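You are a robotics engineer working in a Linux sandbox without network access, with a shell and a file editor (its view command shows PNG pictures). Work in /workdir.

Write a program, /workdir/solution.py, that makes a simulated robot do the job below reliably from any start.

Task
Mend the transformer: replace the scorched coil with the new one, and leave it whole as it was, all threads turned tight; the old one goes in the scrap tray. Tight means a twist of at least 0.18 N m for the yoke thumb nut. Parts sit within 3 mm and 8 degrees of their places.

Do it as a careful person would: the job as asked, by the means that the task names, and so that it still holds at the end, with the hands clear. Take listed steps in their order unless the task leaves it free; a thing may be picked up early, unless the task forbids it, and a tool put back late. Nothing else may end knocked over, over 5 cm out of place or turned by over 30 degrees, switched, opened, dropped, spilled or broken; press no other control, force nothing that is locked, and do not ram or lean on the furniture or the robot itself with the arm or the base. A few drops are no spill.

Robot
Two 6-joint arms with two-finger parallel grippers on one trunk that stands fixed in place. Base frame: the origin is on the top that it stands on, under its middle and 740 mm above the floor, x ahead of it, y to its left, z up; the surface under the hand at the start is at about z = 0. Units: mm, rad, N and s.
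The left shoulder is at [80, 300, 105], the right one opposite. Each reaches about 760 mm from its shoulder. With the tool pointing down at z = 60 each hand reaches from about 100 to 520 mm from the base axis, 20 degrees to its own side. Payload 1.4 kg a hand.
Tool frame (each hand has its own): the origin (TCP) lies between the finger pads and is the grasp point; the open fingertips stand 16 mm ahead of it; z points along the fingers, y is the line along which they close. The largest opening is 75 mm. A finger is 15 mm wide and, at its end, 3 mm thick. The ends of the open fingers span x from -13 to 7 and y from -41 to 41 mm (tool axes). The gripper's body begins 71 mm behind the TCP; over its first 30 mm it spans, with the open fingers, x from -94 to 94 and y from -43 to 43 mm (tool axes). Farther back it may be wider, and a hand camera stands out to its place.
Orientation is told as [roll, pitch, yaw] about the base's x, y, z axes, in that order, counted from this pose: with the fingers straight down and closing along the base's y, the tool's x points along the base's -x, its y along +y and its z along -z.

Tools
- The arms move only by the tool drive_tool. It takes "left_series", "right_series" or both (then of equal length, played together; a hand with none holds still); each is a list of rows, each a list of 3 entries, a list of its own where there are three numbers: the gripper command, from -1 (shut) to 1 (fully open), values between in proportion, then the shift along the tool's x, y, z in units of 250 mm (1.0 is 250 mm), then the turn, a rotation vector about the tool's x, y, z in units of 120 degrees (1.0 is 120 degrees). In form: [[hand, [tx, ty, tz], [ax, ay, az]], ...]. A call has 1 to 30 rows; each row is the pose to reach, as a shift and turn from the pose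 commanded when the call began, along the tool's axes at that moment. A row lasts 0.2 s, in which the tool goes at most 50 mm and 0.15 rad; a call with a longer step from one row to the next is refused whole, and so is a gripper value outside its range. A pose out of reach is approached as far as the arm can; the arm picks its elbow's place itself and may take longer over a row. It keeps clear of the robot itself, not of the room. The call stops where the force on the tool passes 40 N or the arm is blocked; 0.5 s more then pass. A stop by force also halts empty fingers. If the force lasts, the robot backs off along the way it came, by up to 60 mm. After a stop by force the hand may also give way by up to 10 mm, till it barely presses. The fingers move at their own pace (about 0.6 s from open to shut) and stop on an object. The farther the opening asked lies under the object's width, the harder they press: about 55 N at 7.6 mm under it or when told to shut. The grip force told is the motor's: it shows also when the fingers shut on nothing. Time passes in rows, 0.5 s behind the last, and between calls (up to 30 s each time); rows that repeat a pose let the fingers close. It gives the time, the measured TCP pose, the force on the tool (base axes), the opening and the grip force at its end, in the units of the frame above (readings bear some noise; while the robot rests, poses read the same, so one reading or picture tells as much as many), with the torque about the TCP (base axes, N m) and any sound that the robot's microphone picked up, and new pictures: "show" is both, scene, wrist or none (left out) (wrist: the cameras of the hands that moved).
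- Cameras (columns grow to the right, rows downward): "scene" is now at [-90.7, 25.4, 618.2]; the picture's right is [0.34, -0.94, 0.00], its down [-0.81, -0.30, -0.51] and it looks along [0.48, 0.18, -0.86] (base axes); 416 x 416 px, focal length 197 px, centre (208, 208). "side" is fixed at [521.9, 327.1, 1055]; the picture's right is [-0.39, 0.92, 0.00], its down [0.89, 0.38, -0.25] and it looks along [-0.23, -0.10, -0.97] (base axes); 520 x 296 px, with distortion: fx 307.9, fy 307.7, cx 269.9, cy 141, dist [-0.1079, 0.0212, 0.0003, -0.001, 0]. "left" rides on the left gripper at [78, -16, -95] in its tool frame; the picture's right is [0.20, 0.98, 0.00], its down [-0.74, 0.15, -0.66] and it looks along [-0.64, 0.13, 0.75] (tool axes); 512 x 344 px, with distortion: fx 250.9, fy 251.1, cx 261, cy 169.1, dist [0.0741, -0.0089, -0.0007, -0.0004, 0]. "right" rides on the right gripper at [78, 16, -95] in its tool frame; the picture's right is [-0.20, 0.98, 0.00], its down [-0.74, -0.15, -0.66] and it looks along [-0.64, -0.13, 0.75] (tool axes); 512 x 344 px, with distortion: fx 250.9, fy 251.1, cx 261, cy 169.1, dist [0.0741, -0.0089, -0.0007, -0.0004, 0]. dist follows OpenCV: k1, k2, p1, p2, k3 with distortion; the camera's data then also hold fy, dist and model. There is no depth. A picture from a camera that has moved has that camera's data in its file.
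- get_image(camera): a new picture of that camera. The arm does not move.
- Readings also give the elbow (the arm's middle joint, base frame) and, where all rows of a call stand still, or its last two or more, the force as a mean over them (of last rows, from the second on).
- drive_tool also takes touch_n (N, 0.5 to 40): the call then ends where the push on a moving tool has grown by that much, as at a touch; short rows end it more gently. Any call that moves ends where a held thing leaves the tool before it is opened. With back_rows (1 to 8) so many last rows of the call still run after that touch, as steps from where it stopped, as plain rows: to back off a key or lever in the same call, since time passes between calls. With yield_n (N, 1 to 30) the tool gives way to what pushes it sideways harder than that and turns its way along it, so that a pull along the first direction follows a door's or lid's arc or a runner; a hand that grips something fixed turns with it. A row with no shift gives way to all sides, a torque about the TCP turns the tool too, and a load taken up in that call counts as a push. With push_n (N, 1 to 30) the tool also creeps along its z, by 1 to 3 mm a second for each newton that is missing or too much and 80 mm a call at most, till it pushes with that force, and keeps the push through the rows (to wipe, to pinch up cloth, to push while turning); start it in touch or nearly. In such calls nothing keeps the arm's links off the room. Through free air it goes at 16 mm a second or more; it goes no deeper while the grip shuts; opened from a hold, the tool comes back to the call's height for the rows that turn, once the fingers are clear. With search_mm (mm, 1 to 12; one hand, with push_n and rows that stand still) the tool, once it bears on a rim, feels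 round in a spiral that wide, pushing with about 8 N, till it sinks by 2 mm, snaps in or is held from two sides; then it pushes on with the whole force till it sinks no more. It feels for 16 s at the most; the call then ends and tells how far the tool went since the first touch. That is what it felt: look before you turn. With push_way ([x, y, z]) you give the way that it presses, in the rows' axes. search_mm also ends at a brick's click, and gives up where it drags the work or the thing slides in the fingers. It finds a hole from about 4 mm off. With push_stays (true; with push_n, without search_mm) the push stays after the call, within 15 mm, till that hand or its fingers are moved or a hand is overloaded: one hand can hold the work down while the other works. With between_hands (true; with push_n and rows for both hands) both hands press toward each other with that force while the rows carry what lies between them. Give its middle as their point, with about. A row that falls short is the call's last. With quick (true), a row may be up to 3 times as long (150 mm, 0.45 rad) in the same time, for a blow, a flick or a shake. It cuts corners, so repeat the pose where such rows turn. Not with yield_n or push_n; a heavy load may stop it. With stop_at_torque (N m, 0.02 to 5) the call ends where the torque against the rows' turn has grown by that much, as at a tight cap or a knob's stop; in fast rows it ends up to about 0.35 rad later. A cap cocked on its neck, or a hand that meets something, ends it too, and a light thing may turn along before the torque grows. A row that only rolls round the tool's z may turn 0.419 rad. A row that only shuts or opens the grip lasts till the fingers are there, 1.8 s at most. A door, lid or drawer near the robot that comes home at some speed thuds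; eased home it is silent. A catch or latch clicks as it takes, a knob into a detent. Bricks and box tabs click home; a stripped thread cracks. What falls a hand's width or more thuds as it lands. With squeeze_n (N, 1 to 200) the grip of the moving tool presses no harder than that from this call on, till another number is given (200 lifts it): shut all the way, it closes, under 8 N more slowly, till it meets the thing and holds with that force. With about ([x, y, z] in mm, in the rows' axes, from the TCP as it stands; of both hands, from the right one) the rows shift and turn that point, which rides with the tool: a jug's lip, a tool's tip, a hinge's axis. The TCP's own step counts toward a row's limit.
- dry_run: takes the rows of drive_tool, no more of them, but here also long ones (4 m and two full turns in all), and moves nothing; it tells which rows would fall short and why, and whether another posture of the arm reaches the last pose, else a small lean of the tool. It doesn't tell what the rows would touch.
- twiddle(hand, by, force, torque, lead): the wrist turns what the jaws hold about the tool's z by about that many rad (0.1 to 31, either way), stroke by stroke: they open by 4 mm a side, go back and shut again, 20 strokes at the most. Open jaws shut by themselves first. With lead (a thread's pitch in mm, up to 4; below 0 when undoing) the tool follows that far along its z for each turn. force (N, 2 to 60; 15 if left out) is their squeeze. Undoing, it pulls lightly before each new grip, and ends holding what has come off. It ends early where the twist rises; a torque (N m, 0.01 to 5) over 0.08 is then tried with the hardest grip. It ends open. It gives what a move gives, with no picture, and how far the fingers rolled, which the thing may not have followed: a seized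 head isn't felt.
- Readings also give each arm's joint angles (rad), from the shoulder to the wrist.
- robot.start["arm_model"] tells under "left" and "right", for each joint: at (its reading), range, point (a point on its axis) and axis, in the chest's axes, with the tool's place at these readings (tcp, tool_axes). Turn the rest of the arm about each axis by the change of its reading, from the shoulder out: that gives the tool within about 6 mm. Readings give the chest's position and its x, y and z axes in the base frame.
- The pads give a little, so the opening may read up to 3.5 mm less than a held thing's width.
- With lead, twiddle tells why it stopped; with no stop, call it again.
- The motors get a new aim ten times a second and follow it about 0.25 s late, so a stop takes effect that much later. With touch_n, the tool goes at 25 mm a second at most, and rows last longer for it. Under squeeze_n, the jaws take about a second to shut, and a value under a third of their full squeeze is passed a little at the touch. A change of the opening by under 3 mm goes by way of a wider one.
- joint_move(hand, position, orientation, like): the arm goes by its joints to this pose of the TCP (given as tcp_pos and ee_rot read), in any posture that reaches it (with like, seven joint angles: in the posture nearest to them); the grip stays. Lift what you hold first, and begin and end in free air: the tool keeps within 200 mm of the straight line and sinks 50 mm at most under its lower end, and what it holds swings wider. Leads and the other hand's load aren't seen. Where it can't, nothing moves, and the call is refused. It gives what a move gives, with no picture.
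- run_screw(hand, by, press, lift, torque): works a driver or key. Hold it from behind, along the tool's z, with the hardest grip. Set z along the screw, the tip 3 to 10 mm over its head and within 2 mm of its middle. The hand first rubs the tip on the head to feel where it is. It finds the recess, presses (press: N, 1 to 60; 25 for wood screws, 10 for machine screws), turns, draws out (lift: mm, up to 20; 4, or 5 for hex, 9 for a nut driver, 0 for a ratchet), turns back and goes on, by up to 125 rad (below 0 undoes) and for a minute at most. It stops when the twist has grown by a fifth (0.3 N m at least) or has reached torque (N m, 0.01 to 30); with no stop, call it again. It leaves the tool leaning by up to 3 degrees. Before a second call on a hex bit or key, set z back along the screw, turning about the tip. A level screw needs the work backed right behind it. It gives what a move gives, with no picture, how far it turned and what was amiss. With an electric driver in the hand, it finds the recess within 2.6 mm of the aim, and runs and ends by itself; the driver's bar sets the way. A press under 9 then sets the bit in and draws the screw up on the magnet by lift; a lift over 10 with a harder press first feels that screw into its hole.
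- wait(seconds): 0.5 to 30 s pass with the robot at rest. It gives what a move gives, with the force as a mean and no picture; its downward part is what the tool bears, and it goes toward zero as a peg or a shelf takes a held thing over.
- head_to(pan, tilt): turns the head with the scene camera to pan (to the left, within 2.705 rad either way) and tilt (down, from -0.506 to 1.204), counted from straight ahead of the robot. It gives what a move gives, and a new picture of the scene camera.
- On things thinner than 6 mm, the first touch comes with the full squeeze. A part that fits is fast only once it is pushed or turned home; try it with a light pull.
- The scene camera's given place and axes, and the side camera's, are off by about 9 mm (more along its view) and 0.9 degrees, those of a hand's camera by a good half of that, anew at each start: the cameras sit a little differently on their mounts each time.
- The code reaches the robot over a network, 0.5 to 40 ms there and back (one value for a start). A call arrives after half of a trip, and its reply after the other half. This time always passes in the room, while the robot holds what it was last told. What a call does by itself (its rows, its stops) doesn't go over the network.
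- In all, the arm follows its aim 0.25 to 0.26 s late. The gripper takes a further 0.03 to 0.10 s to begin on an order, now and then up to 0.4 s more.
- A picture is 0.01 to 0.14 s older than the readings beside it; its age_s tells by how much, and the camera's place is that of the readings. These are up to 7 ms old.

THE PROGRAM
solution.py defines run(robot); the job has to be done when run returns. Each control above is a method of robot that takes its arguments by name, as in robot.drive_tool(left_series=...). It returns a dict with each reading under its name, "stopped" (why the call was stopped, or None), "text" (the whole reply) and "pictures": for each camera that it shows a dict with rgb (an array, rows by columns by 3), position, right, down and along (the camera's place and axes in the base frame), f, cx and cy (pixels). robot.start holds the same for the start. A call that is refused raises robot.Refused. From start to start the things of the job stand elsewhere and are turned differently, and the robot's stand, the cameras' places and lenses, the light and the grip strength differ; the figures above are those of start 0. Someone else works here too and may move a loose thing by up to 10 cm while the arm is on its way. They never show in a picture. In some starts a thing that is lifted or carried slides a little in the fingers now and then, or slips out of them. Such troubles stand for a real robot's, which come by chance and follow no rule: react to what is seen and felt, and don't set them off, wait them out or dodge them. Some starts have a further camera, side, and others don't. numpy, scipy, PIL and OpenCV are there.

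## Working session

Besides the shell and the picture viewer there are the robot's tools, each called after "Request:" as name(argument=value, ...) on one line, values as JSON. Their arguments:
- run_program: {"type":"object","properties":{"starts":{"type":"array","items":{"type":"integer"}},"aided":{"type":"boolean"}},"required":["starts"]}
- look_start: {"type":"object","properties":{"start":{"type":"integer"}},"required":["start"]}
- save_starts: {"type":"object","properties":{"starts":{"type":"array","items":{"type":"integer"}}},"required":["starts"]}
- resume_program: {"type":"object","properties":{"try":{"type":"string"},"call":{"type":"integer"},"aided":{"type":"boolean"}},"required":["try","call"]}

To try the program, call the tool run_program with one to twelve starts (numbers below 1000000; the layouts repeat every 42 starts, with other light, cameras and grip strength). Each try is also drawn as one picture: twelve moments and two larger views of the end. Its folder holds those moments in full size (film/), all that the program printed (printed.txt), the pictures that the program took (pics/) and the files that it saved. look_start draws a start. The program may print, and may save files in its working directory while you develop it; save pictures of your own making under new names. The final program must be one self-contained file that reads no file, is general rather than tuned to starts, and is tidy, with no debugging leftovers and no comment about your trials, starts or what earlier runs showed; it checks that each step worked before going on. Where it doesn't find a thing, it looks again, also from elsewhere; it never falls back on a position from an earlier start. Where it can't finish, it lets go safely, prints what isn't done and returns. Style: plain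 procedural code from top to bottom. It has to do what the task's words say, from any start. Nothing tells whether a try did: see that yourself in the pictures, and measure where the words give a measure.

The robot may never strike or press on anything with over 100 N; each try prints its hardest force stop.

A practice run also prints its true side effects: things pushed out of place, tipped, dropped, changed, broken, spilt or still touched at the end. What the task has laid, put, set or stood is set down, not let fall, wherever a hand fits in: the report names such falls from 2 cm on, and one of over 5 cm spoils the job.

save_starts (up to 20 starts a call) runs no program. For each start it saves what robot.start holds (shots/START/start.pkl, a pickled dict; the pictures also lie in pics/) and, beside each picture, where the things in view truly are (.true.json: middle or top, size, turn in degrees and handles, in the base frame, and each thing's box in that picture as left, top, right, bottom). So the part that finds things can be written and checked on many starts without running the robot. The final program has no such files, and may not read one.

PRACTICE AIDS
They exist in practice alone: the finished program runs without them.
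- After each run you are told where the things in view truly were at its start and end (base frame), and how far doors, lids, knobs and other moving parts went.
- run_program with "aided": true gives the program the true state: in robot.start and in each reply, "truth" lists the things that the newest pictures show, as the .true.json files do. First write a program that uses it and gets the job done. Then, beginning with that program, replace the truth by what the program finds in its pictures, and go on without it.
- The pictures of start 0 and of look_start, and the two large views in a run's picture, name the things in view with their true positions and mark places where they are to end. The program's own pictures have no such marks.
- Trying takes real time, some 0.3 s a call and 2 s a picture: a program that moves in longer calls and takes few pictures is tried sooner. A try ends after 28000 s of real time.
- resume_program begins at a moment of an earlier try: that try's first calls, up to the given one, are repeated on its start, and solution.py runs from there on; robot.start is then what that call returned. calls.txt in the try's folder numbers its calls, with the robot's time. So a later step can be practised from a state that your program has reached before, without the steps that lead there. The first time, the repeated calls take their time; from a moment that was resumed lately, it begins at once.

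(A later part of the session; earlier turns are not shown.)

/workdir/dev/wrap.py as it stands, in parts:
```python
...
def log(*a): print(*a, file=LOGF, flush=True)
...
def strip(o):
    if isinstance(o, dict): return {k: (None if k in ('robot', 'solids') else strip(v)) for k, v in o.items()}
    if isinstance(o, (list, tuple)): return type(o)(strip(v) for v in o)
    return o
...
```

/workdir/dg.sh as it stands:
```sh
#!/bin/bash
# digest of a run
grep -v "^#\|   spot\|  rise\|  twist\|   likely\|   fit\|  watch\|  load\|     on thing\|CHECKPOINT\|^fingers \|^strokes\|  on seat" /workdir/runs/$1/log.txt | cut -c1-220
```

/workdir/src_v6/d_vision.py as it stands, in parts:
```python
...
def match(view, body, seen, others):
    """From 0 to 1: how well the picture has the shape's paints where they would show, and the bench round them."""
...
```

```bash
cd /workdir; ls runs/043_start223 runs/043_start223/film
```

```text
runs/043_start223:
calls.txt
cp_115.pkl
cp_133.pkl
cp_151.pkl
cp_192.pkl
cp_20.pkl
cp_220.pkl
cp_305.pkl
cp_372.pkl
cp_421.pkl
cp_448.pkl
cp_63.pkl
film
film.png
log.pkl
log.txt
o_012_spot_tran.jpg
o_015_spot_tran.jpg
o_016_watch.jpg
o_018_watch.jpg
o_020_spot_new.jpg
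o_020_spot_tray.jpg
o_020_watch.jpg
o_022_watch.jpg
o_024_watch.jpg
o_026_watch.jpg
o_030_watch.jpg
o_039_watch.jpg
o_048_watch.jpg
o_063_watch.jpg
o_065_watch.jpg
o_067_watch.jpg
o_069_watch.jpg
o_073_watch.jpg
o_082_watch.jpg
o_091_watch.jpg
o_100_watch.jpg
o_115_watch.jpg
o_117_watch.jpg
o_119_watch.jpg
o_121_watch.jpg
o_133_watch.jpg
o_135_watch.jpg
o_137_watch.jpg
o_139_watch.jpg
o_144_watch.jpg
o_151_watch.jpg
o_154_watch.jpg
o_156_watch.jpg
o_158_watch.jpg
o_163_watch.jpg
o_165_watch.jpg
o_167_watch.jpg
o_169_watch.jpg
o_171_watch.jpg
o_173_watch.jpg
o_175_watch.jpg
o_177_watch.jpg
o_180_watch.jpg
o_182_watch.jpg
o_184_watch.jpg
o_186_watch.jpg
o_188_watch.jpg
o_192_watch.jpg
o_194_watch.jpg
o_196_watch.jpg
o_198_watch.jpg
o_203_watch.jpg
o_205_watch.jpg
o_207_watch.jpg
o_209_watch.jpg
o_211_watch.jpg
o_213_watch.jpg
o_220_watch.jpg
o_222_watch.jpg
o_224_watch.jpg
o_226_watch.jpg
o_231_watch.jpg
o_233_watch.jpg
o_235_watch.jpg
o_237_watch.jpg
o_239_watch.jpg
o_244_watch.jpg
o_246_watch.jpg
o_248_watch.jpg
o_250_watch.jpg
o_253_watch.jpg
o_260_watch.jpg
o_262_watch.jpg
o_264_watch.jpg
o_266_watch.jpg
o_275_watch.jpg
o_284_watch.jpg
o_288_watch.jpg
o_290_watch.jpg
o_307_watch.jpg
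o_309_watch.jpg
o_311_watch.jpg
o_316_watch.jpg
o_318_watch.jpg
o_320_watch.jpg
o_322_watch.jpg
o_325_watch.jpg
o_332_watch.jpg
o_334_watch.jpg
o_336_watch.jpg
o_338_watch.jpg
o_347_watch.jpg
o_356_watch.jpg
o_365_watch.jpg
o_374_watch.jpg
o_376_watch.jpg
o_378_watch.jpg
o_384_watch.jpg
o_386_watch.jpg
o_408_watch.jpg
o_423_watch.jpg
o_425_watch.jpg
o_427_watch.jpg
o_431_watch.jpg
o_433_watch.jpg
pics
printed.txt
solution.py

runs/043_start223/film:
00_0s.png
01_35s.png
02_85s.png
03_111s.png
04_159s.png
05_197s.png
06_278s.png
07_344s.png
08_484s.png
09_605s.png
10_793s.png
11_867s.png
```

```bash
cd /workdir; cat dev/wrap.py; ./dg.sh 043_start223 | tail -50
```

```text
# ---- dev only
import pickle, time, traceback
np.set_printoptions(precision=2, suppress=True, linewidth=220)
LOGF = open('log.txt', 'w'); LOG = []; NCALL = [0]; LAST = [None]; START = [None]
def log(*a): print(*a, file=LOGF, flush=True)
class Spy:
    def __init__(s, robot): s.r = robot; s.start = robot.start; s.Refused = robot.Refused; LAST[0] = START[0] = robot.start
    def __getattr__(s, name):
        def call(**kw):
            try: r = getattr(s.r, name)(**kw)
            except s.Refused as e:
                log('REFUSED', name, e); raise
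            NCALL[0] += 1; LAST[0] = r
            h = kw.get('hand') or kw.get('camera') or ('left' if 'left_series' in kw else 'right')
            if h not in ('left', 'right'): h = 'left'
            opts = {k: v for k, v in kw.items() if not k.endswith('series')}
            n = len(kw.get(h + '_series', []))
            extra = [l for l in r['text'].split('\n') if l and not l.startswith(('left_', 'right_', 'chest', 'head', 'clock', 'left joints', 'right joints', 'stops so'))]
            if name != 'get_image':
                log('#%d' % NCALL[0], name, h, n, opts, 't', r.get('clock'), 'p', r.get(h + '_tcp_pos'), r.get(h + '_ee_rot'), 'F', r.get(h + '_contact_force'), 'T', r.get(h + '_torque'), 'gap', r.get(h + '_finger_gap'), r.get(h + '_grasp_force'), extra)
            else: log('#%d' % NCALL[0], 'image', kw['camera'], 't', r.get('clock'))
            LOG.append(dict(n=NCALL[0], name=name, kw=kw, r=r))
            return r
        return call
def truth(name, r=None):
    return [t for t in (r or LAST[0]).get('truth', []) if t['name'] == name and 'centre' in t]
def true_flat(name, r=None, k=0):
    t = truth(name, r)[k]
    return flat(*t['centre'][:2], t['foot_top_z'][0], np.radians(t['yaw']))
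def show(m): return '(%.1f %.1f %.1f | yaw %.1f lean %.1f)' % (*m[:3, 3], np.degrees(yaw_of(m)), np.degrees(lean_of(m)))
def six(v): return '[%.1f %.1f %.1f | %.1f %.1f %.1f]' % (*v[:3], *np.degrees(v[3:]))
def overlay(view, items, name, k=2):
    im = cv2.resize((255 * (view['rgb'][:, :, ::-1] / 255.) ** 0.7).astype(np.uint8), None, fx=k, fy=k, interpolation=cv2.INTER_CUBIC)
    back = inv(view['camera'])
    for (body, place), col in zip(items, [(0, 255, 255), (255, 0, 255), (255, 255, 0), (0, 255, 0)]):
        others = view.get('fingers', []) + [(b, back @ p) for b, p in items if b is not body]
        uv = (project(view, carry(back @ place, outline(view, body, back @ place, others)[0])) + .5) * k - .5
        for u in uv: cv2.circle(im, (int(round(u[0] * 4)), int(round(u[1] * 4))), 3, col, -1, cv2.LINE_AA, 2)
    cv2.imwrite('o_%03d_%s.jpg' % (NCALL[0], name), im)
def draw_map(arm, things, marks=()):
    im = np.hstack([cv2.resize(np.uint8(255 - 255 * arm['crowding'][k][::-1, ::-1]), None, fx=3, fy=3, interpolation=cv2.INTER_NEAREST) for k in (0, 3, 7)])
    cv2.imwrite('map_%s_%03d.png' % (arm['name'], NCALL[0]), im)
def strip(o):
    if isinstance(o, dict): return {k: (None if k in ('robot', 'solids') else strip(v)) for k, v in o.items()}
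    if isinstance(o, (list, tuple)): return type(o)(strip(v) for v in o)
    return o
def checkpoint(*objs):
    pickle.dump(strip(objs), open('cp_%d.pkl' % NCALL[0], 'wb')); log('CHECKPOINT', NCALL[0])
def restore(robot, run, n):
    objs = pickle.load(open('/workdir/runs/%s/cp_%d.pkl' % (run, n), 'rb')); NCALL[0] = n
    def put(o):
        if isinstance(o, dict):
            if 'robot' in o: o['robot'] = robot
            for k, v in o.items():
                if k != 'robot': put(v)
        if isinstance(o, (list, tuple)):
            for v in o: put(v)
    put(objs); return objs
job = run
def run(robot):
    try: main(Spy(robot))
    except Exception: log(traceback.format_exc()); print(traceback.format_exc()[-900:])
    pickle.dump(LOG, open('log.pkl', 'wb'))
def save(things, arms, k):
    keep = [(a.pop('robot'), [v.pop('paint') for v in a['views']]) for a in arms]
    sol = {n: t.pop('solids') for n, t in things.items() if 'solids' in t}
    for a in arms:
        for v in a['views']: v['rgb'] = v['rgb'].astype(np.uint8)
    pickle.dump((things, arms, k), open('cp_%d.pkl' % NCALL[0], 'wb')); log('CHECKPOINT', NCALL[0], 'next step', k)
    for a, (r, ps) in zip(arms, keep):
        a['robot'] = r
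        for v, p in zip(a['views'], ps): v['paint'] = p; v['rgb'] = v['rgb'].astype(np.float32)
    for n in sol: things[n]['solids'] = sol[n]
def resume(robot, run, n):
    things, arms, k = pickle.load(open('/workdir/runs/%s/cp_%d.pkl' % (run, n), 'rb')); NCALL[0] = n
    fresh = make_things()
    for name, t in things.items(): t.update({key: v for key, v in fresh[name].items() if key not in ('place', 'rise', 'missing', 'fallen', 'play', 'tight') or key not in t})
    for a in arms:
        a['robot'] = robot
        for v in a['views']:
            w = make_view(dict(rgb=v['rgb'], position=(0, 0, 0), right=(1, 0, 0), down=(0, 1, 0), along=(0, 0, 1), f=1, cx=0, cy=0)); v['paint'], v['rgb'] = w['paint'], w['rgb']
    return things, arms, k
STEP survey ()
pick out transformer left [0.02 0.79 0.7  0.74 0.09] (285.9 195.7 -13.1 | yaw 164.3 lean 4.4)
pick out transformer left [0.66] (310.6 186.2 3.9 | yaw 164.1 lean 0.5)
pick out tray left [0.79 0.84 0.   0.   0.   0.84 0.92 0.07] (541.3 350.4 -0.9 | yaw 32.8 lean 0.2)
pick out new coil left [0.   0.12 0.68 0.75 0.77 0.05 0.   0.78] (201.0 67.4 1.6 | yaw 40.1 lean 0.2)
STEP bring ('first nut', 'bench')
  pull 8.7
free place first nut 0.88 (284.3 350.3 0.0 | yaw -157.3 lean 0.0)
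set down first nut (284.1 350.7 -0.7 | yaw -157.1 lean 0.1) -0.8
STEP bring ('second nut', 'bench')
  pull 8.6
free place second nut 1.12 (369.2 318.7 0.0 | yaw 116.7 lean 0.0)
set down second nut (368.8 319.2 0.6 | yaw 116.7 lean 0.2) 0.5
STEP bring ('yoke', 'bench')
grasp yoke bench 0.04 yaw 3.14 tilt 0.0
free place yoke 1.63 (325.7 459.5 0.0 | yaw -149.1 lean 0.0)
set down yoke (328.5 460.5 -0.4 | yaw -149.1 lean 0.4) -0.4
STEP bring ('old coil', 'tray')
grasp old coil tray 0.58 yaw 3.14 tilt 0.0
set down old coil (531.9 346.5 8.5 | yaw -56.7 lean 0.4) 0.1
STEP bring ('new coil', 'transformer')
grasp new coil transformer 0.46 yaw -1.57 tilt 0.0
FEEL 0
FEEL 1
FEEL 2
FEEL 3
FEEL 0
STEP bring ('yoke', 'transformer')
grasp yoke transformer 0.61 yaw 3.14 tilt 0.0
FEEL 0
STEP screw_on ('first nut',)
grasp first nut transformer 0.6 yaw 3.14 tilt 0.0
  caught? [[0.0, 16.0], [114.0, 131.0]]
  pull 9.0
FEEL 0
  caught? [[0.0, 16.0], [109.0, 125.0]]
  pull 0.4
TIGHT 0.51
STEP screw_on ('second nut',)
grasp second nut transformer 0.82 yaw -2.09 tilt 0.1
  caught? [[109.0, 125.0], [104.0, 120.0]]
  pull 0.6
STEP tighten ('second nut',)
TIGHT (not firm) 0.46499999999999997
TIGHT 0.5449999999999999
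STEP tighten ('first nut',)
TIGHT 0.51
```

```bash
cd /workdir; awk '/STEP bring \(.new coil/,/STEP screw_on \(.first/' runs/043_start220/log.txt | grep -v "   spot\|   likely\|   fit\|CHECKPOINT\|  watch tr" | sed -E "s/drive_tool left //; s/\{'show': '[a-z]+'\}//" | cut -c1-190 | grep -v "^#.* 1  t" | head -230
```

```text
STEP bring ('new coil', 'transformer')
grasp new coil transformer 1.4 yaw -1.57 tilt 0.0
#146 27  t 328.9 p [151.0, 22.2, 156.1] [-0.058, 0.031, -0.717] F [-0.8, 3.6, -1.6] T [-0.03, 0.01, -0.01] gap 71.8 0.1 []
  watch new coil 0.82 (156.0 25.0 3.8 | yaw 48.1 lean 0.7) [  0.51   0.65   0.07  -5.74  58.39 -12.06]
#148 10  t 332.3 p [147.2, 21.7, 74.3] [-0.047, 0.03, -0.717] F [-0.4, 0.2, 0.8] T [0.03, 0.03, 0.01] gap 71.8 0.1 []
  watch new coil 0.79 (155.9 24.7 3.9 | yaw 48.2 lean 0.4) [  0.51   0.65   0.07  -5.74  58.39 -12.06]
#150 5  t 334.8 p [146.2, 21.0, 41.7] [-0.049, 0.03, -0.717] F [0.9, -0.2, 1.7] T [0.04, 0.05, -0.03] gap 71.8 0.0 []
  watch new coil 0.81 (155.3 24.5 4.0 | yaw 48.2 lean 0.5) [  0.51   0.65   0.07  -5.74  58.39 -12.06]
#152 3  t 336.9 p [145.9, 22.7, 40.6] [-0.047, 0.033, -0.722] F [0.8, -1.5, -0.1] T [0.01, 0.01, 0.03] gap 71.8 0.0 []
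#154 7  t 340.2 p [146.4, 21.5, 60.8] [-0.045, 0.04, -0.714] F [1.2, 0.1, -3.9] T [-0.04, 0.04, -0.01] gap 49.7 59.4 []
#155 15  t 343.9 p [306.7, 195.4, 173.7] [-0.063, -0.007, 0.257] F [3.2, -1.2, -0.2] T [-0.01, 0.01, 0.02] gap 49.7 60.3 []
  load 0.67 slid [0.2 0.1 -0.2 | 0.6 -0.5 -0.2]
     on thing [34.0 -1.9 136.7 | -1.3 3.4 -89.4]
#157 6  t 346.8 p [304.1, 191.3, 127.5] [-0.033, 0.043, 0.248] F [-0.1, -0.2, -1.3] T [0.0, 0.03, -0.02] gap 49.7 60.1 []
  load 0.67 slid [0.2 0.1 -0.3 | 0.5 -0.5 -0.2]
     on thing [38.7 -0.1 90.9 | -0.5 -0.1 -89.8]
#159 3  t 349.0 p [304.9, 191.5, 121.3] [-0.038, 0.042, 0.241] F [2.7, -0.6, 0.1] T [0.07, 0.03, -0.01] gap 49.7 60.0 []
  load 0.64 slid [0.2 0.1 -0.2 | 0.5 -0.4 -0.2]
     on thing [38.2 0.5 84.6 | -0.0 0.0 -90.4]
#161 6  t 351.9 p [305.5, 191.2, 115.9] [-0.042, 0.035, 0.248] F [3.8, -1.4, 6.5] T [0.17, 0.11, -0.06] gap 49.7 59.9 []
  load 0.64 slid [0.1 0.2 -0.2 | 0.5 -0.4 -0.2]
     on thing [37.8 0.8 79.7 | -0.2 0.4 -89.9]
FEEL 0
#163 29  t 359.3 p [305.1, 190.9, 116.2] [-0.049, 0.039, 0.243] F [3.9, 0.3, 2.5] T [0.04, 0.09, -0.04] gap 49.7 60.1 []
  load 0.65 slid [0.1 0.1 -0.2 | 0.5 -0.3 -0.2]
     on thing [37.9 0.7 79.9 | 0.4 0.4 -90.1]
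FEEL 1
#165 29  t 366.7 p [304.9, 191.6, 116.2] [-0.047, 0.031, 0.244] F [3.4, 1.7, 4.4] T [0.05, 0.08, -0.05] gap 49.7 59.8 []
  load 0.64 slid [0.1 0.1 -0.2 | 0.5 -0.3 -0.2]
     on thing [37.7 0.3 80.0 | -0.0 0.7 -90.0]
FEEL 2
#167 29  t 374.2 p [304.9, 191.5, 116.2] [-0.047, 0.035, 0.243] F [3.6, -0.8, 4.2] T [0.07, 0.07, -0.04] gap 49.7 60.3 []
  load 0.63 slid [0.1 0.1 -0.2 | 0.5 -0.2 -0.2]
     on thing [37.9 0.5 79.8 | 0.2 0.6 -90.0]
FEEL 3
#169 29  t 381.6 p [304.9, 191.9, 116.2] [-0.049, 0.035, 0.245] F [3.7, -0.8, 5.1] T [0.07, 0.1, -0.04] gap 49.7 59.9 []
  load 0.64 slid [0.1 0.1 -0.2 | 0.5 -0.3 -0.2]
     on thing [37.8 0.0 79.8 | 0.2 0.5 -89.9]
#171 3  t 383.9 p [304.7, 192.1, 122.8] [-0.049, 0.037, 0.244] F [-2.5, 0.7, -3.6] T [-0.02, -0.01, 0.01] gap 49.7 59.8 []
#172 3  t 385.0 p [304.6, 191.2, 127.6] [-0.043, 0.038, 0.243] F [-2.2, 1.1, -3.9] T [-0.07, -0.02, -0.04] gap 49.7 59.9 []
  load 0.65 slid [0.1 0.1 -0.2 | 0.5 -0.4 -0.2]
     on thing [37.6 1.1 90.9 | -0.1 0.5 -90.0]
#174 3  t 387.1 p [304.3, 191.4, 122.7] [-0.043, 0.04, 0.244] F [0.1, 0.5, -0.5] T [-0.01, 0.04, 0.01] gap 49.7 59.6 []
  load 0.64 slid [0.1 0.1 -0.2 | 0.5 -0.3 -0.1]
     on thing [38.5 0.5 86.1 | 0.1 0.2 -90.0]
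#176 7  t 390.2 p [302.9, 191.6, 107.6] [-0.042, 0.042, 0.244] F [1.4, 0.5, -1.2] T [0.03, 0.02, 0.01] gap 49.7 60.3 []
  load 0.64 slid [0.2 0.1 -0.3 | 0.4 -0.3 -0.2]
     on thing [39.6 -0.2 70.8 | 0.1 -0.0 -90.0]
FEEL 0
#178 29  t 397.6 p [302.7, 191.0, 102.3] [-0.04, 0.051, 0.245] F [3.0, 0.4, -1.4] T [-0.02, 0.1, -0.05] gap 49.7 59.9 []
  load 0.59 slid [0.1 0.2 -0.0 | 0.3 -0.2 -0.2]
     on thing [40.1 0.0 65.4 | 0.5 -0.7 -90.0]
#180 9  t 401.0 p [303.1, 190.8, 70.1] [-0.042, 0.044, 0.244] F [2.5, -0.7, 5.0] T [0.19, -0.11, 0.02] gap 49.7 59.6 []
  load 0.8 slid [0.4 0.1 -0.5 | 0.3 -0.6 -0.1]
     on thing [40.1 0.2 34.2 | 0.2 -0.0 -90.1]
#184 5  t 405.2 p [304.5, 192.0, 103.5] [-0.039, 0.049, 0.248] F [0.5, -1.4, -1.5] T [0.0, -0.03, -0.01] gap 67.8 0.0 []
  on seat new coil 0.95 [0.7 0.4 0.8 | -0.2 -0.1 -0.2]
STEP bring ('yoke', 'transformer')
grasp yoke transformer 0.69 yaw 3.14 tilt 0.0
#186 14  t 410.1 p [348.5, 495.9, 156.0] [-0.019, -0.063, 0.086] F [-3.5, -1.7, -2.2] T [0.05, 0.0, -0.02] gap 49.7 0.0 []
  watch yoke 0.97 (346.9 505.0 2.4 | yaw -175.6 lean 0.5) [ -0.49   0.88  -0.07  -6.2   58.97 -11.74]
#188 12  t 414.0 p [352.3, 496.9, 50.5] [-0.051, -0.028, 0.087] F [-0.7, 0.3, 1.2] T [0.02, 0.03, 0.0] gap 49.7 0.0 []
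  watch yoke 0.98 (347.2 504.0 2.2 | yaw -175.8 lean 0.1) [ -0.49   0.88  -0.07  -6.2   58.97 -11.74]
#190 4  t 416.3 p [352.3, 493.5, 23.7] [-0.056, -0.021, 0.084] F [0.0, 0.7, 1.6] T [-0.02, 0.04, 0.03] gap 49.7 0.0 []
  watch yoke 0.85 (347.7 503.1 2.2 | yaw -176.1 lean 0.1) [ -0.49   0.88  -0.07  -6.2   58.97 -11.74]
#192 3  t 418.3 p [352.6, 494.4, 23.5] [-0.052, -0.023, 0.082] F [-0.7, 0.2, -0.2] T [0.0, -0.01, 0.0] gap 49.7 0.0 []
#194 7  t 421.7 p [352.2, 492.7, 36.0] [-0.068, -0.012, 0.078] F [-0.8, 0.4, -5.6] T [0.02, -0.02, 0.01] gap 27.8 60.1 []
#195 16  t 425.6 p [345.7, 198.4, 150.9] [-0.042, 0.05, 0.25] F [3.0, -0.7, -3.3] T [-0.09, 0.02, -0.01] gap 27.8 60.1 []
  load 0.9 slid [-0.0 0.0 2.6 | -0.1 -0.7 0.0]
     on thing [-1.4 3.2 124.8 | -0.4 -0.0 0.1]
#197 3  t 427.8 p [346.1, 200.8, 125.4] [-0.042, 0.052, 0.241] F [4.2, -1.9, -3.6] T [0.01, 0.01, 0.0] gap 27.8 59.8 []
  load 0.89 slid [-0.0 -0.1 2.4 | 0.0 -0.5 -0.1]
     on thing [-2.0 1.6 99.8 | -0.3 -0.1 -0.4]
#199 3  t 430.0 p [345.9, 202.5, 122.2] [-0.04, 0.056, 0.248] F [2.8, -1.8, -3.4] T [-0.02, -0.01, -0.02] gap 27.8 59.7 []
  load 0.9 slid [-0.0 0.0 2.5 | 0.0 -0.7 -0.0]
     on thing [-2.0 -0.5 96.3 | -0.4 0.0 -0.0]
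#201 5  t 432.6 p [345.3, 201.9, 119.9] [-0.057, 0.042, 0.246] F [5.6, -1.0, 1.6] T [0.06, 0.14, -0.04] gap 27.8 59.5 []
  load 0.94 slid [-0.0 0.0 2.7 | -0.1 -0.8 0.0]
     on thing [-1.1 -0.2 94.4 | 0.4 0.9 -0.0]
FEEL 0
#203 29  t 440.1 p [343.4, 202.1, 115.4] [-0.051, 0.065, 0.248] F [3.4, -1.0, -3.6] T [-0.07, 0.05, -0.02] gap 27.8 59.8 []
  load 0.93 slid [0.0 -0.0 2.6 | 0.1 -0.8 -0.0]
     on thing [0.5 -0.9 89.6 | 0.3 -0.3 0.2]
#205 5  t 442.7 p [344.3, 201.4, 105.6] [-0.056, 0.052, 0.246] F [4.2, -0.1, 3.9] T [0.03, 0.14, -0.03] gap 27.8 59.7 []
  load 0.92 slid [-0.2 0.0 2.8 | 0.0 -1.5 -0.1]
     on thing [-0.6 -0.9 80.4 | 0.4 1.2 0.2]
#207 6  t 445.5 p [343.4, 202.0, 123.6] [-0.054, 0.056, 0.246] F [0.0, -0.1, -7.0] T [-0.06, 0.0, 0.03] gap 27.8 59.7 []
#208 3  t 446.6 p [345.2, 201.8, 133.0] [-0.05, 0.059, 0.241] F [-3.8, 0.7, -5.7] T [0.02, 0.0, 0.02] gap 27.8 59.9 []
  load 0.87 slid [0.0 0.1 2.6 | -0.0 -1.4 -0.0]
     on thing [-2.1 -0.7 107.3 | 0.2 0.8 -0.2]
#210 3  t 448.9 p [344.3, 200.9, 125.6] [-0.047, 0.07, 0.248] F [1.5, 0.4, -3.6] T [0.01, 0.05, -0.02] gap 27.8 59.9 []
  load 0.88 slid [0.0 0.1 2.7 | -0.0 -1.4 -0.0]
     on thing [-0.8 -0.3 99.7 | -0.0 0.1 0.2]
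#212 6  t 451.7 p [343.4, 201.1, 117.4] [-0.049, 0.068, 0.243] F [1.7, -0.6, -2.8] T [-0.03, 0.1, 0.03] gap 27.8 59.7 []
  load 0.92 slid [-0.1 0.1 2.8 | 0.0 -2.0 -0.1]
     on thing [-0.4 -0.3 91.3 | 0.2 0.8 0.0]
FEEL 0
#214 29  t 459.1 p [342.6, 200.5, 113.8] [-0.047, 0.075, 0.241] F [3.2, -0.4, -3.9] T [-0.05, 0.03, 0.0] gap 27.8 60.0 []
  load 0.93 slid [-0.0 0.1 2.8 | 0.0 -1.9 -0.1]
     on thing [0.5 -0.2 87.8 | -0.0 0.3 -0.2]
#216 4  t 461.6 p [344.4, 201.5, 106.3] [-0.051, 0.07, 0.244] F [2.5, -1.5, 2.5] T [0.13, -0.14, -0.05] gap 27.8 59.7 []
  load 0.93 slid [0.1 0.1 2.9 | 0.0 -2.7 -0.0]
     on thing [-0.4 0.2 80.4 | 0.2 1.3 -0.1]
#218 6  t 464.4 p [344.0, 201.7, 125.5] [-0.049, 0.071, 0.243] F [-0.3, -0.5, -7.1] T [-0.01, 0.01, 0.04] gap 27.8 60.3 []
#219 3  t 465.6 p [345.1, 202.9, 134.2] [-0.044, 0.086, 0.243] F [-4.5, 0.2, -6.9] T [0.0, -0.01, 0.04] gap 27.8 59.8 []
  load 0.89 slid [0.2 0.1 2.8 | 0.0 -2.4 -0.1]
     on thing [-1.2 -0.8 108.0 | -0.2 0.2 -0.4]
#221 3  t 467.8 p [344.8, 202.0, 126.7] [-0.045, 0.087, 0.246] F [0.9, 0.8, -3.8] T [-0.05, 0.02, -0.01] gap 27.8 60.0 []
  load 0.89 slid [0.2 0.1 2.6 | 0.0 -2.2 -0.1]
     on thing [-0.8 -0.6 100.8 | -0.1 -0.2 -0.1]
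#223 7  t 470.8 p [345.7, 201.1, 120.2] [-0.051, 0.078, 0.246] F [5.3, -0.6, 2.9] T [0.02, 0.2, -0.1] gap 27.8 59.9 []
  load 0.93 slid [0.1 0.1 2.9 | 0.0 -2.8 -0.1]
     on thing [-2.0 0.1 94.2 | 0.1 1.0 0.1]
FEEL 0
#225 29  t 478.3 p [343.4, 200.8, 115.2] [-0.047, 0.094, 0.246] F [-3.1, 0.8, -5.8] T [-0.03, -0.03, -0.01] gap 27.8 60.3 []
  load 0.93 slid [0.1 0.1 2.8 | 0.0 -2.7 -0.1]
     on thing [0.0 -0.2 88.9 | 0.0 0.0 0.1]
FEEL 1
#227 29  t 485.8 p [343.4, 200.8, 114.6] [-0.054, 0.092, 0.248] F [-2.6, 1.2, -7.1] T [-0.09, 0.01, -0.01] gap 27.8 59.8 []
  load 0.93 slid [0.1 0.1 2.7 | -0.0 -2.7 -0.1]
     on thing [-0.0 -0.1 88.3 | 0.4 0.1 0.3]
#229 4  t 488.2 p [343.6, 200.4, 106.2] [-0.052, 0.088, 0.243] F [1.9, -0.5, 0.7] T [-0.03, -0.13, 0.06] gap 27.8 59.6 []
  load 0.9 slid [-0.2 0.1 3.2 | 0.1 -3.7 -0.1]
     on thing [-0.9 0.1 80.1 | 0.3 1.3 0.1]
#231 6  t 491.1 p [344.0, 200.9, 126.6] [-0.052, 0.088, 0.244] F [-1.4, 0.4, -7.4] T [-0.05, -0.05, 0.02] gap 27.8 60.0 []
SETBACK the yoke doesn't go on
#233 5  t 493.3 p [345.0, 202.0, 160.8] [-0.07, 0.058, 0.245] F [0.8, -0.7, -5.8] T [0.01, -0.04, 0.08] gap 27.8 59.6 []
STEP bring ('yoke', 'transformer')
free place yoke 2.42 (221.5 59.2 0.0 | yaw 155.4 lean 0.0)
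#234 10  t 496.5 p [209.1, 55.2, 166.6] [-0.073, 0.005, -0.419] F [1.4, -1.2, -4.6] T [-0.06, 0.02, 0.0] gap 27.8 60.0 []
  load 0.87 slid [0.0 -0.0 2.9 | -0.0 -3.9 -0.0]
#236 7  t 499.4 p [215.3, 52.4, 86.9] [-0.054, 0.087, -0.419] F [0.6, -0.3, -1.9] T [-0.01, 0.04, -0.04] gap 27.8 59.5 []
#237 6  t 501.1 p [215.7, 51.8, 47.4] [-0.052, 0.091, -0.423] F [-0.6, -0.3, -3.1] T [-0.01, 0.01, 0.04] gap 27.8 59.9 []
#238 7  t 503.0 p [215.8, 50.7, 28.6] [-0.052, 0.091, -0.419] F [1.4, -1.7, 2.3] T [-0.14, -0.29, 0.03] gap 27.8 59.6 []
set down yoke (223.6 56.7 2.6 | yaw 155.4 lean 0.5) 2.6
#241 4  t 506.0 p [215.5, 50.5, 56.0] [-0.051, 0.098, -0.422] F [0.4, 0.0, -2.5] T [-0.04, -0.01, 0.05] gap 45.6 0.0 []
  watch yoke 0.84 (222.8 56.6 2.9 | yaw 155.5 lean 0.4) [ -0.49   0.88  -0.07  -6.2   58.97 -11.74]
grasp yoke transformer 1.13 yaw 3.14 tilt 0.0
#243 7  t 509.3 p [214.1, 50.8, 153.7] [-0.053, 0.04, -0.417] F [2.0, -1.7, 1.8] T [0.01, 0.02, -0.05] gap 49.7 0.2 []
  watch yoke 0.79 (224.3 56.1 1.7 | yaw 155.3 lean 0.1) [ -0.49   0.88  -0.07  -6.2   58.97 -11.74]
#245 12  t 513.2 p [214.8, 50.0, 52.2] [-0.051, 0.029, -0.424] F [0.2, 0.3, 1.9] T [0.04, 0.01, 0.04] gap 49.7 0.1 []
  watch yoke 0.81 (223.5 56.1 2.3 | yaw 155.5 lean 0.2) [ -0.49   0.88  -0.07  -6.2   58.97 -11.74]
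#247 4  t 515.5 p [214.5, 51.0, 26.0] [-0.049, 0.037, -0.417] F [0.6, 0.7, 0.8] T [0.01, -0.03, -0.01] gap 49.7 0.1 []
  watch yoke 0.76 (224.3 56.6 1.8 | yaw 155.5 lean 0.4) [ -0.49   0.88  -0.07  -6.2   58.97 -11.74]
#249 3  t 517.6 p [215.1, 50.9, 25.4] [-0.049, 0.035, -0.417] F [-0.1, -1.0, 0.5] T [0.03, 0.02, 0.01] gap 49.7 0.0 []
#251 6  t 520.2 p [214.7, 52.4, 39.5] [-0.04, 0.049, -0.417] F [-2.0, 1.4, -7.5] T [-0.1, 0.06, -0.01] gap 27.8 59.7 []
#252 18  t 524.5 p [344.4, 201.4, 154.5] [-0.061, 0.009, 0.241] F [-4.2, 1.7, -7.2] T [-0.01, -0.02, -0.05] gap 27.8 60.2 []
  load 0.85 slid [-0.2 0.1 -0.3 | 0.1 -0.2 -0.1]
     on thing [-2.4 -0.8 131.6 | 0.8 1.9 -0.1]
#254 4  t 526.9 p [345.2, 199.6, 124.9] [-0.04, 0.042, 0.239] F [0.7, 1.3, -3.1] T [-0.02, 0.04, -0.04] gap 27.8 59.8 []
  load 0.85 slid [-0.3 0.2 -0.2 | 0.0 -0.2 -0.0]
     on thing [-2.9 0.8 101.9 | -0.3 0.3 -0.2]
#256 3  t 529.2 p [343.3, 200.8, 119.5] [-0.038, 0.05, 0.246] F [3.4, -1.0, -3.4] T [0.0, 0.02, 0.01] gap 27.8 60.1 []
  load 0.88 slid [-0.3 0.2 -0.1 | 0.1 -0.3 -0.0]
     on thing [-0.6 0.1 96.1 | -0.5 0.0 0.1]
#258 5  t 531.8 p [344.8, 201.0, 117.3] [-0.049, 0.035, 0.243] F [5.2, -0.8, 2.5] T [0.06, 0.14, -0.01] gap 27.8 59.7 []
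  load 0.94 slid [-0.5 0.2 0.0 | 0.1 -0.4 0.0]
     on thing [-1.6 0.3 94.4 | 0.0 0.9 -0.2]
FEEL 0
#260 29  t 539.3 p [342.3, 199.9, 111.1] [-0.042, 0.063, 0.246] F [2.8, -1.1, -4.1] T [-0.04, 0.02, 0.0] gap 27.8 60.5 []
  load 0.9 slid [-0.3 0.2 -0.1 | 0.1 -0.6 0.0]
     on thing [1.2 0.5 87.4 | -0.4 -0.3 0.0]
#262 4  t 541.8 p [344.1, 200.7, 103.5] [-0.045, 0.054, 0.248] F [1.9, -1.6, 1.7] T [0.12, -0.33, 0.04] gap 27.8 60.2 []
  load 0.89 slid [-0.4 0.1 0.1 | 0.1 -1.9 0.1]
     on thing [-0.9 0.5 80.4 | -0.1 1.6 -0.1]
#264 6  t 544.6 p [345.2, 200.1, 123.0] [-0.047, 0.05, 0.248] F [-1.2, 0.4, -6.0] T [-0.02, -0.02, -0.01] gap 27.8 60.4 []
#265 3  t 545.8 p [346.1, 201.6, 128.6] [-0.047, 0.075, 0.244] F [-2.9, 0.4, -6.9] T [0.03, -0.03, 0.04] gap 27.8 59.9 []
  load 0.84 slid [0.1 0.1 2.6 | 0.0 -2.2 0.0]
     on thing [-2.5 0.8 102.5 | 0.1 0.7 -0.2]
#267 3  t 548.0 p [343.9, 201.2, 126.4] [-0.042, 0.087, 0.251] F [-0.1, 0.7, -5.0] T [-0.03, -0.02, -0.01] gap 27.8 59.4 []
  load 0.88 slid [-0.3 0.1 2.9 | -0.0 -2.3 0.1]
     on thing [-0.6 0.2 99.6 | -0.3 0.2 0.1]
#269 6  t 550.9 p [345.4, 201.1, 120.7] [-0.051, 0.075, 0.246] F [4.0, -1.1, 1.9] T [0.14, -0.09, 0.01] gap 27.8 60.0 []
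  load 0.82 slid [0.0 -0.0 2.4 | 0.1 -2.3 -0.1]
     on thing [-1.8 1.3 94.8 | 0.3 0.9 -0.1]
FEEL 0
#271 29  t 558.3 p [345.2, 200.7, 121.2] [-0.056, 0.08, 0.251] F [2.9, 0.4, -2.1] T [0.01, -0.11, -0.02] gap 27.8 60.0 []
  load 0.9 slid [-0.0 0.1 2.8 | 0.0 -2.6 0.0]
     on thing [-2.7 0.4 94.5 | 0.4 1.0 0.3]
FEEL 1
#273 29  t 565.8 p [342.5, 200.9, 116.0] [-0.049, 0.098, 0.25] F [3.4, -0.6, -4.2] T [-0.06, 0.05, -0.01] gap 27.8 59.9 []
  load 0.92 slid [0.0 0.1 2.8 | 0.1 -2.6 0.1]
     on thing [0.4 -0.5 89.2 | 0.2 -0.3 0.3]
#275 5  t 568.4 p [343.3, 200.8, 106.5] [-0.045, 0.091, 0.247] F [3.5, -0.8, 3.5] T [0.04, 0.17, -0.05] gap 27.8 59.9 []
  load 0.87 slid [-0.2 0.1 3.1 | 0.1 -4.1 0.1]
     on thing [-0.8 -0.5 80.1 | -0.1 1.5 0.1]
#277 6  t 571.3 p [344.6, 200.8, 127.2] [-0.048, 0.089, 0.248] F [-2.6, 0.3, -6.4] T [-0.05, -0.04, -0.01] gap 27.8 60.1 []
#278 3  t 572.4 p [345.2, 201.0, 133.4] [-0.045, 0.106, 0.248] F [-3.9, 1.4, -5.8] T [0.02, -0.01, 0.03] gap 27.8 60.0 []
  load 0.83 slid [-0.0 0.1 2.9 | 0.1 -4.3 0.1]
     on thing [-2.0 1.1 106.5 | 0.0 0.8 -0.1]
#280 3  t 574.7 p [344.8, 201.7, 126.9] [-0.046, 0.117, 0.248] F [-2.4, -0.9, -5.1] T [0.03, 0.0, 0.05] gap 27.8 60.0 []
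  load 0.84 slid [-0.2 0.1 3.1 | 0.0 -4.4 0.1]
     on thing [-1.8 0.4 99.6 | 0.1 0.4 -0.2]
#282 6  t 577.5 p [346.0, 201.3, 121.2] [-0.052, 0.105, 0.25] F [5.0, -1.5, 2.1] T [0.15, -0.02, -0.05] gap 27.8 60.0 []
  load 0.86 slid [-0.1 0.0 2.9 | 0.1 -4.5 0.0]
     on thing [-2.9 1.3 94.4 | 0.5 1.1 0.1]
FEEL 0
#284 29  t 585.0 p [345.5, 200.0, 121.6] [-0.054, 0.11, 0.251] F [-1.7, 1.7, -3.1] T [-0.05, -0.14, 0.03] gap 27.8 60.4 []
  load 0.83 slid [-0.1 0.1 3.0 | 0.1 -4.9 0.1]
     on thing [-3.0 1.2 94.5 | 0.5 1.3 0.4]
FEEL 1
#286 29  t 592.4 p [342.8, 200.4, 116.2] [-0.046, 0.129, 0.251] F [-2.6, 1.4, -7.6] T [-0.1, -0.03, -0.02] gap 27.8 59.0 []
  load 0.91 slid [-0.1 0.1 2.9 | 0.1 -4.6 0.1]
     on thing [-0.2 0.0 88.9 | 0.0 -0.1 0.2]
#288 4  t 594.8 p [342.9, 200.9, 107.1] [-0.047, 0.126, 0.248] F [4.1, -1.5, 3.6] T [0.13, -0.29, 0.01] gap 27.8 60.0 []
  load 0.88 slid [0.0 0.1 3.0 | 0.1 -5.2 0.1]
     on thing [-0.1 -0.2 80.0 | 0.1 0.5 0.0]
#290 30  t 602.5 p [344.9, 202.6, 107.9] [-0.046, 0.147, 0.243] F [0.2, -2.8, 1.2] T [0.16, -0.29, 0.07] gap 27.8 59.8 []
#291 30  t 609.1 p [343.6, 202.2, 106.5] [-0.049, 0.12, 0.243] F [1.7, -2.5, -0.1] T [0.19, -0.27, 0.01] gap 27.8 60.3 []
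#292 14  t 612.4 p [343.5, 201.4, 106.4] [-0.044, 0.122, 0.248] F [0.0, -0.5, 0.5] T [0.02, -0.26, 0.02] gap 27.8 59.9 []
#295 4  t 615.5 p [343.7, 201.1, 135.3] [-0.042, 0.121, 0.246] F [-2.6, -0.2, -2.3] T [-0.01, 0.04, 0.01] gap 45.6 0.1 []
  on seat yoke 0.86 [-0.1 0.1 -0.5 | -0.2 0.5 -0.2]
STEP screw_on ('first nut',)
```

```bash
cd /workdir; cat dev/tr.py; python3 dev/tr.py 043_start220 204 296 "core yoke" | head -60
```

```text
import pickle,sys
L=pickle.load(open(f'runs/{sys.argv[1]}/log.pkl','rb')); a,b=int(sys.argv[2]),int(sys.argv[3]); names=sys.argv[4].split(',')
last=None
for e in L:
    if not a<=e['n']<=b: continue
    o=' | '.join('%s %s y%s t%s %s'%(t['name'][-4:],[int(x) for x in t['centre']],int(t['yaw']),t['tilt'],[int(x) for x in t['foot_top_z']]) for t in e['r'].get('truth',[]) if 'centre' in t and any(n in t['name'] for n in names))
    if o!=last and o:
        h='left' if 'left_series' in e['kw'] else 'right'
        print(e['n'],'T%5.2f'%e['r'][h+'_torque'][2],'Fz%5.1f'%e['r'][h+'_contact_force'][2],'g%4.1f'%e['r'][h+'_finger_gap'],o); last=o
204 T-0.01 Fz -3.8 g27.8 yoke [344, 203, 101] y-168 t1 [87, 116]
205 T-0.03 Fz  3.9 g27.8 yoke [344, 203, 92] y-168 t0 [80, 104]
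207 T 0.03 Fz -7.0 g27.8 yoke [344, 203, 109] y-168 t0 [97, 121]
208 T 0.02 Fz -5.7 g27.8 yoke [346, 203, 119] y-168 t0 [107, 131]
210 T-0.02 Fz -3.6 g27.8 yoke [345, 202, 111] y-168 t1 [98, 125]
212 T 0.03 Fz -2.8 g27.8 yoke [344, 203, 103] y-168 t0 [91, 116]
213 T 0.06 Fz -2.9 g27.8 yoke [344, 202, 103] y-168 t0 [91, 115]
214 T 0.00 Fz -3.9 g27.8 yoke [343, 202, 100] y-168 t1 [87, 113]
216 T-0.05 Fz  2.5 g27.8 yoke [344, 202, 92] y-168 t0 [80, 104]
218 T 0.04 Fz -7.1 g27.8 yoke [344, 202, 111] y-168 t0 [99, 123]
219 T 0.04 Fz -6.9 g27.8 yoke [345, 203, 120] y-168 t1 [106, 133]
221 T-0.01 Fz -3.8 g27.8 yoke [345, 203, 112] y-168 t1 [99, 126]
223 T-0.10 Fz  2.9 g27.8 yoke [346, 202, 106] y-168 t0 [94, 118]
225 T-0.01 Fz -5.8 g27.8 yoke [344, 202, 101] y-168 t1 [87, 114]
227 T-0.01 Fz -7.1 g27.8 yoke [344, 202, 100] y-168 t1 [87, 114]
229 T 0.06 Fz  0.7 g27.8 yoke [344, 202, 92] y-168 t0 [80, 104]
231 T 0.02 Fz -7.4 g27.8 yoke [345, 202, 112] y-168 t0 [100, 124]
232 T 0.00 Fz -7.4 g27.8 yoke [344, 202, 112] y-168 t0 [100, 124]
233 T 0.08 Fz -5.8 g27.8 yoke [346, 202, 146] y-168 t2 [131, 161]
234 T 0.00 Fz -4.6 g27.8 yoke [213, 54, 150] y154 t5 [130, 170]
236 T-0.04 Fz -1.9 g27.8 yoke [219, 52, 70] y154 t1 [58, 83]
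237 T 0.04 Fz -3.1 g27.8 yoke [219, 52, 31] y154 t1 [19, 43]
238 T 0.03 Fz  2.3 g27.8 yoke [219, 52, 12] y154 t1 [0, 25]
240 T-0.02 Fz  0.5 g45.6 yoke [219, 52, 12] y154 t0 [0, 24]
250 T-0.01 Fz  2.3 g27.8 yoke [219, 51, 12] y154 t0 [0, 24]
251 T-0.01 Fz -7.5 g27.8 yoke [219, 52, 25] y154 t1 [12, 39]
252 T-0.05 Fz -7.2 g27.8 yoke [346, 203, 143] y-168 t2 [128, 158]
254 T-0.04 Fz -3.1 g27.8 yoke [347, 202, 114] y-168 t1 [101, 126]
255 T-0.05 Fz -2.8 g27.8 yoke [347, 202, 114] y-168 t0 [101, 126]
256 T 0.01 Fz -3.4 g27.8 yoke [345, 202, 108] y-168 t1 [94, 121]
258 T-0.01 Fz  2.5 g27.8 yoke [345, 202, 106] y-168 t1 [94, 118]
260 T 0.00 Fz -4.1 g27.8 yoke [344, 201, 99] y-168 t1 [85, 114]
262 T 0.04 Fz  1.7 g27.8 yoke [344, 201, 92] y-168 t0 [80, 104]
264 T-0.01 Fz -6.0 g27.8 yoke [347, 201, 111] y-168 t1 [99, 124]
265 T 0.04 Fz -6.9 g27.8 yoke [347, 202, 114] y-168 t0 [102, 126]
267 T-0.01 Fz -5.0 g27.8 yoke [345, 202, 112] y-168 t1 [98, 125]
269 T 0.01 Fz  1.9 g27.8 yoke [346, 201, 106] y-168 t0 [94, 118]
271 T-0.02 Fz -2.1 g27.8 yoke [347, 202, 106] y-168 t1 [94, 119]
273 T-0.01 Fz -4.2 g27.8 yoke [344, 203, 101] y-168 t1 [87, 115]
275 T-0.05 Fz  3.5 g27.8 yoke [344, 203, 92] y-168 t0 [80, 104]
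277 T-0.01 Fz -6.4 g27.8 yoke [346, 202, 112] y-168 t0 [100, 125]
278 T 0.03 Fz -5.8 g27.8 yoke [346, 201, 118] y-168 t1 [105, 132]
280 T 0.05 Fz -5.1 g27.8 yoke [346, 202, 112] y-168 t1 [98, 126]
282 T-0.05 Fz  2.1 g27.8 yoke [347, 201, 106] y-168 t0 [94, 118]
284 T 0.03 Fz -3.1 g27.8 yoke [347, 202, 107] y-167 t1 [94, 119]
286 T-0.02 Fz -7.6 g27.8 yoke [344, 202, 101] y-168 t1 [86, 115]
288 T 0.01 Fz  3.6 g27.8 yoke [344, 202, 92] y-168 t1 [78, 106]
290 T 0.07 Fz  1.2 g27.8 yoke [344, 202, 93] y-168 t2 [77, 109]
291 T 0.01 Fz -0.1 g27.8 yoke [344, 202, 92] y-168 t1 [78, 105]
294 T 0.00 Fz  0.6 g45.6 yoke [344, 202, 91] y-168 t0 [79, 103]
```

```bash
cd /workdir; cat > dev/seatstat.py <<'E'
import glob, re, sys
# the last "on thing" after each touch-down in fit_on
for f in sorted(glob.glob('runs/04[0-9]_*/log.txt') + glob.glob('runs/03[0-9]_*/log.txt')):
    step = None; out = []
    for l in open(f):
        if l.startswith('STEP'): step = l.strip()
        m = re.match(r'\s+on thing \[(.*) \| (.*)\]', l)
        if m and step and 'yoke' in step:
            p = list(map(float, m.group(1).split())); r = list(map(float, m.group(2).split()))
            if p[2] < 83.5: out.append('z%.1f r%.1f/%.1f=%.1f' % (p[2] - 79, r[0], r[1], p[2] - 79 + 100 * abs(r[1] if abs(r[2]) < 90 else r[0]) / 57.3))
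    if out: print(f.split('/')[1], out)
E
python3 dev/seatstat.py
```

```text
031_start0 ['z0.9 r-0.1/1.4=3.3', 'z0.7 r0.2/1.3=3.0', 'z0.3 r0.3/0.7=1.5']
031_start14 ['z2.4 r-0.9/-1.0=4.1', 'z-0.5 r0.0/-0.3=0.0']
031_start17 ['z1.4 r0.5/0.2=1.7']
031_start22 ['z-0.5 r-0.3/1.3=1.8']
032_start45 ['z-0.4 r-0.1/1.2=1.7']
035_start44 ['z0.0 r0.1/0.6=1.0']
035_start47 ['z0.1 r-1.6/-0.7=2.9']
035_start54 ['z-0.6 r-0.2/0.5=0.3']
035_start58 ['z0.0 r-0.2/-0.3=0.5']
035_start76 ['z1.1 r0.1/0.6=2.1']
036_start104 ['z-0.4 r0.5/0.7=0.8']
036_start109 ['z-0.2 r-0.1/1.4=2.2']
036_start116 ['z0.4 r-0.2/0.4=1.1']
036_start125 ['z-0.1 r0.0/-1.8=3.0', 'z-0.1 r0.0/-0.2=0.2']
036_start93 ['z-0.9 r0.4/0.5=-0.0']
036_start95 ['z0.7 r0.5/-0.9=2.3']
042_start172 ['z-0.5 r0.3/-1.6=2.3']
042_start174 ['z1.4 r-0.1/1.0=3.1', 'z1.2 r0.1/0.9=2.8']
042_start183 ['z0.1 r0.2/0.1=0.3']
042_start197 ['z-0.4 r0.0/-0.4=0.3']
042_start199 ['z-0.6 r0.3/1.9=2.7']
042_start206 ['z-0.5 r0.5/0.9=1.1']
043_start213 ['z-0.2 r0.3/-1.0=1.5']
043_start218 ['z0.8 r-0.0/-1.0=2.5']
043_start220 ['z1.4 r0.4/1.2=3.5', 'z1.4 r0.2/1.3=3.7', 'z1.1 r0.3/1.3=3.4', 'z1.4 r-0.1/1.6=4.2', 'z1.1 r-0.1/1.5=3.7', 'z1.0 r0.1/0.5=1.9']
043_start223 ['z0.8 r0.1/1.1=2.7']
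043_start228 ['z-0.7 r-0.1/-0.4=-0.0']
043_start231 ['z-0.5 r-0.2/1.1=1.4']
```

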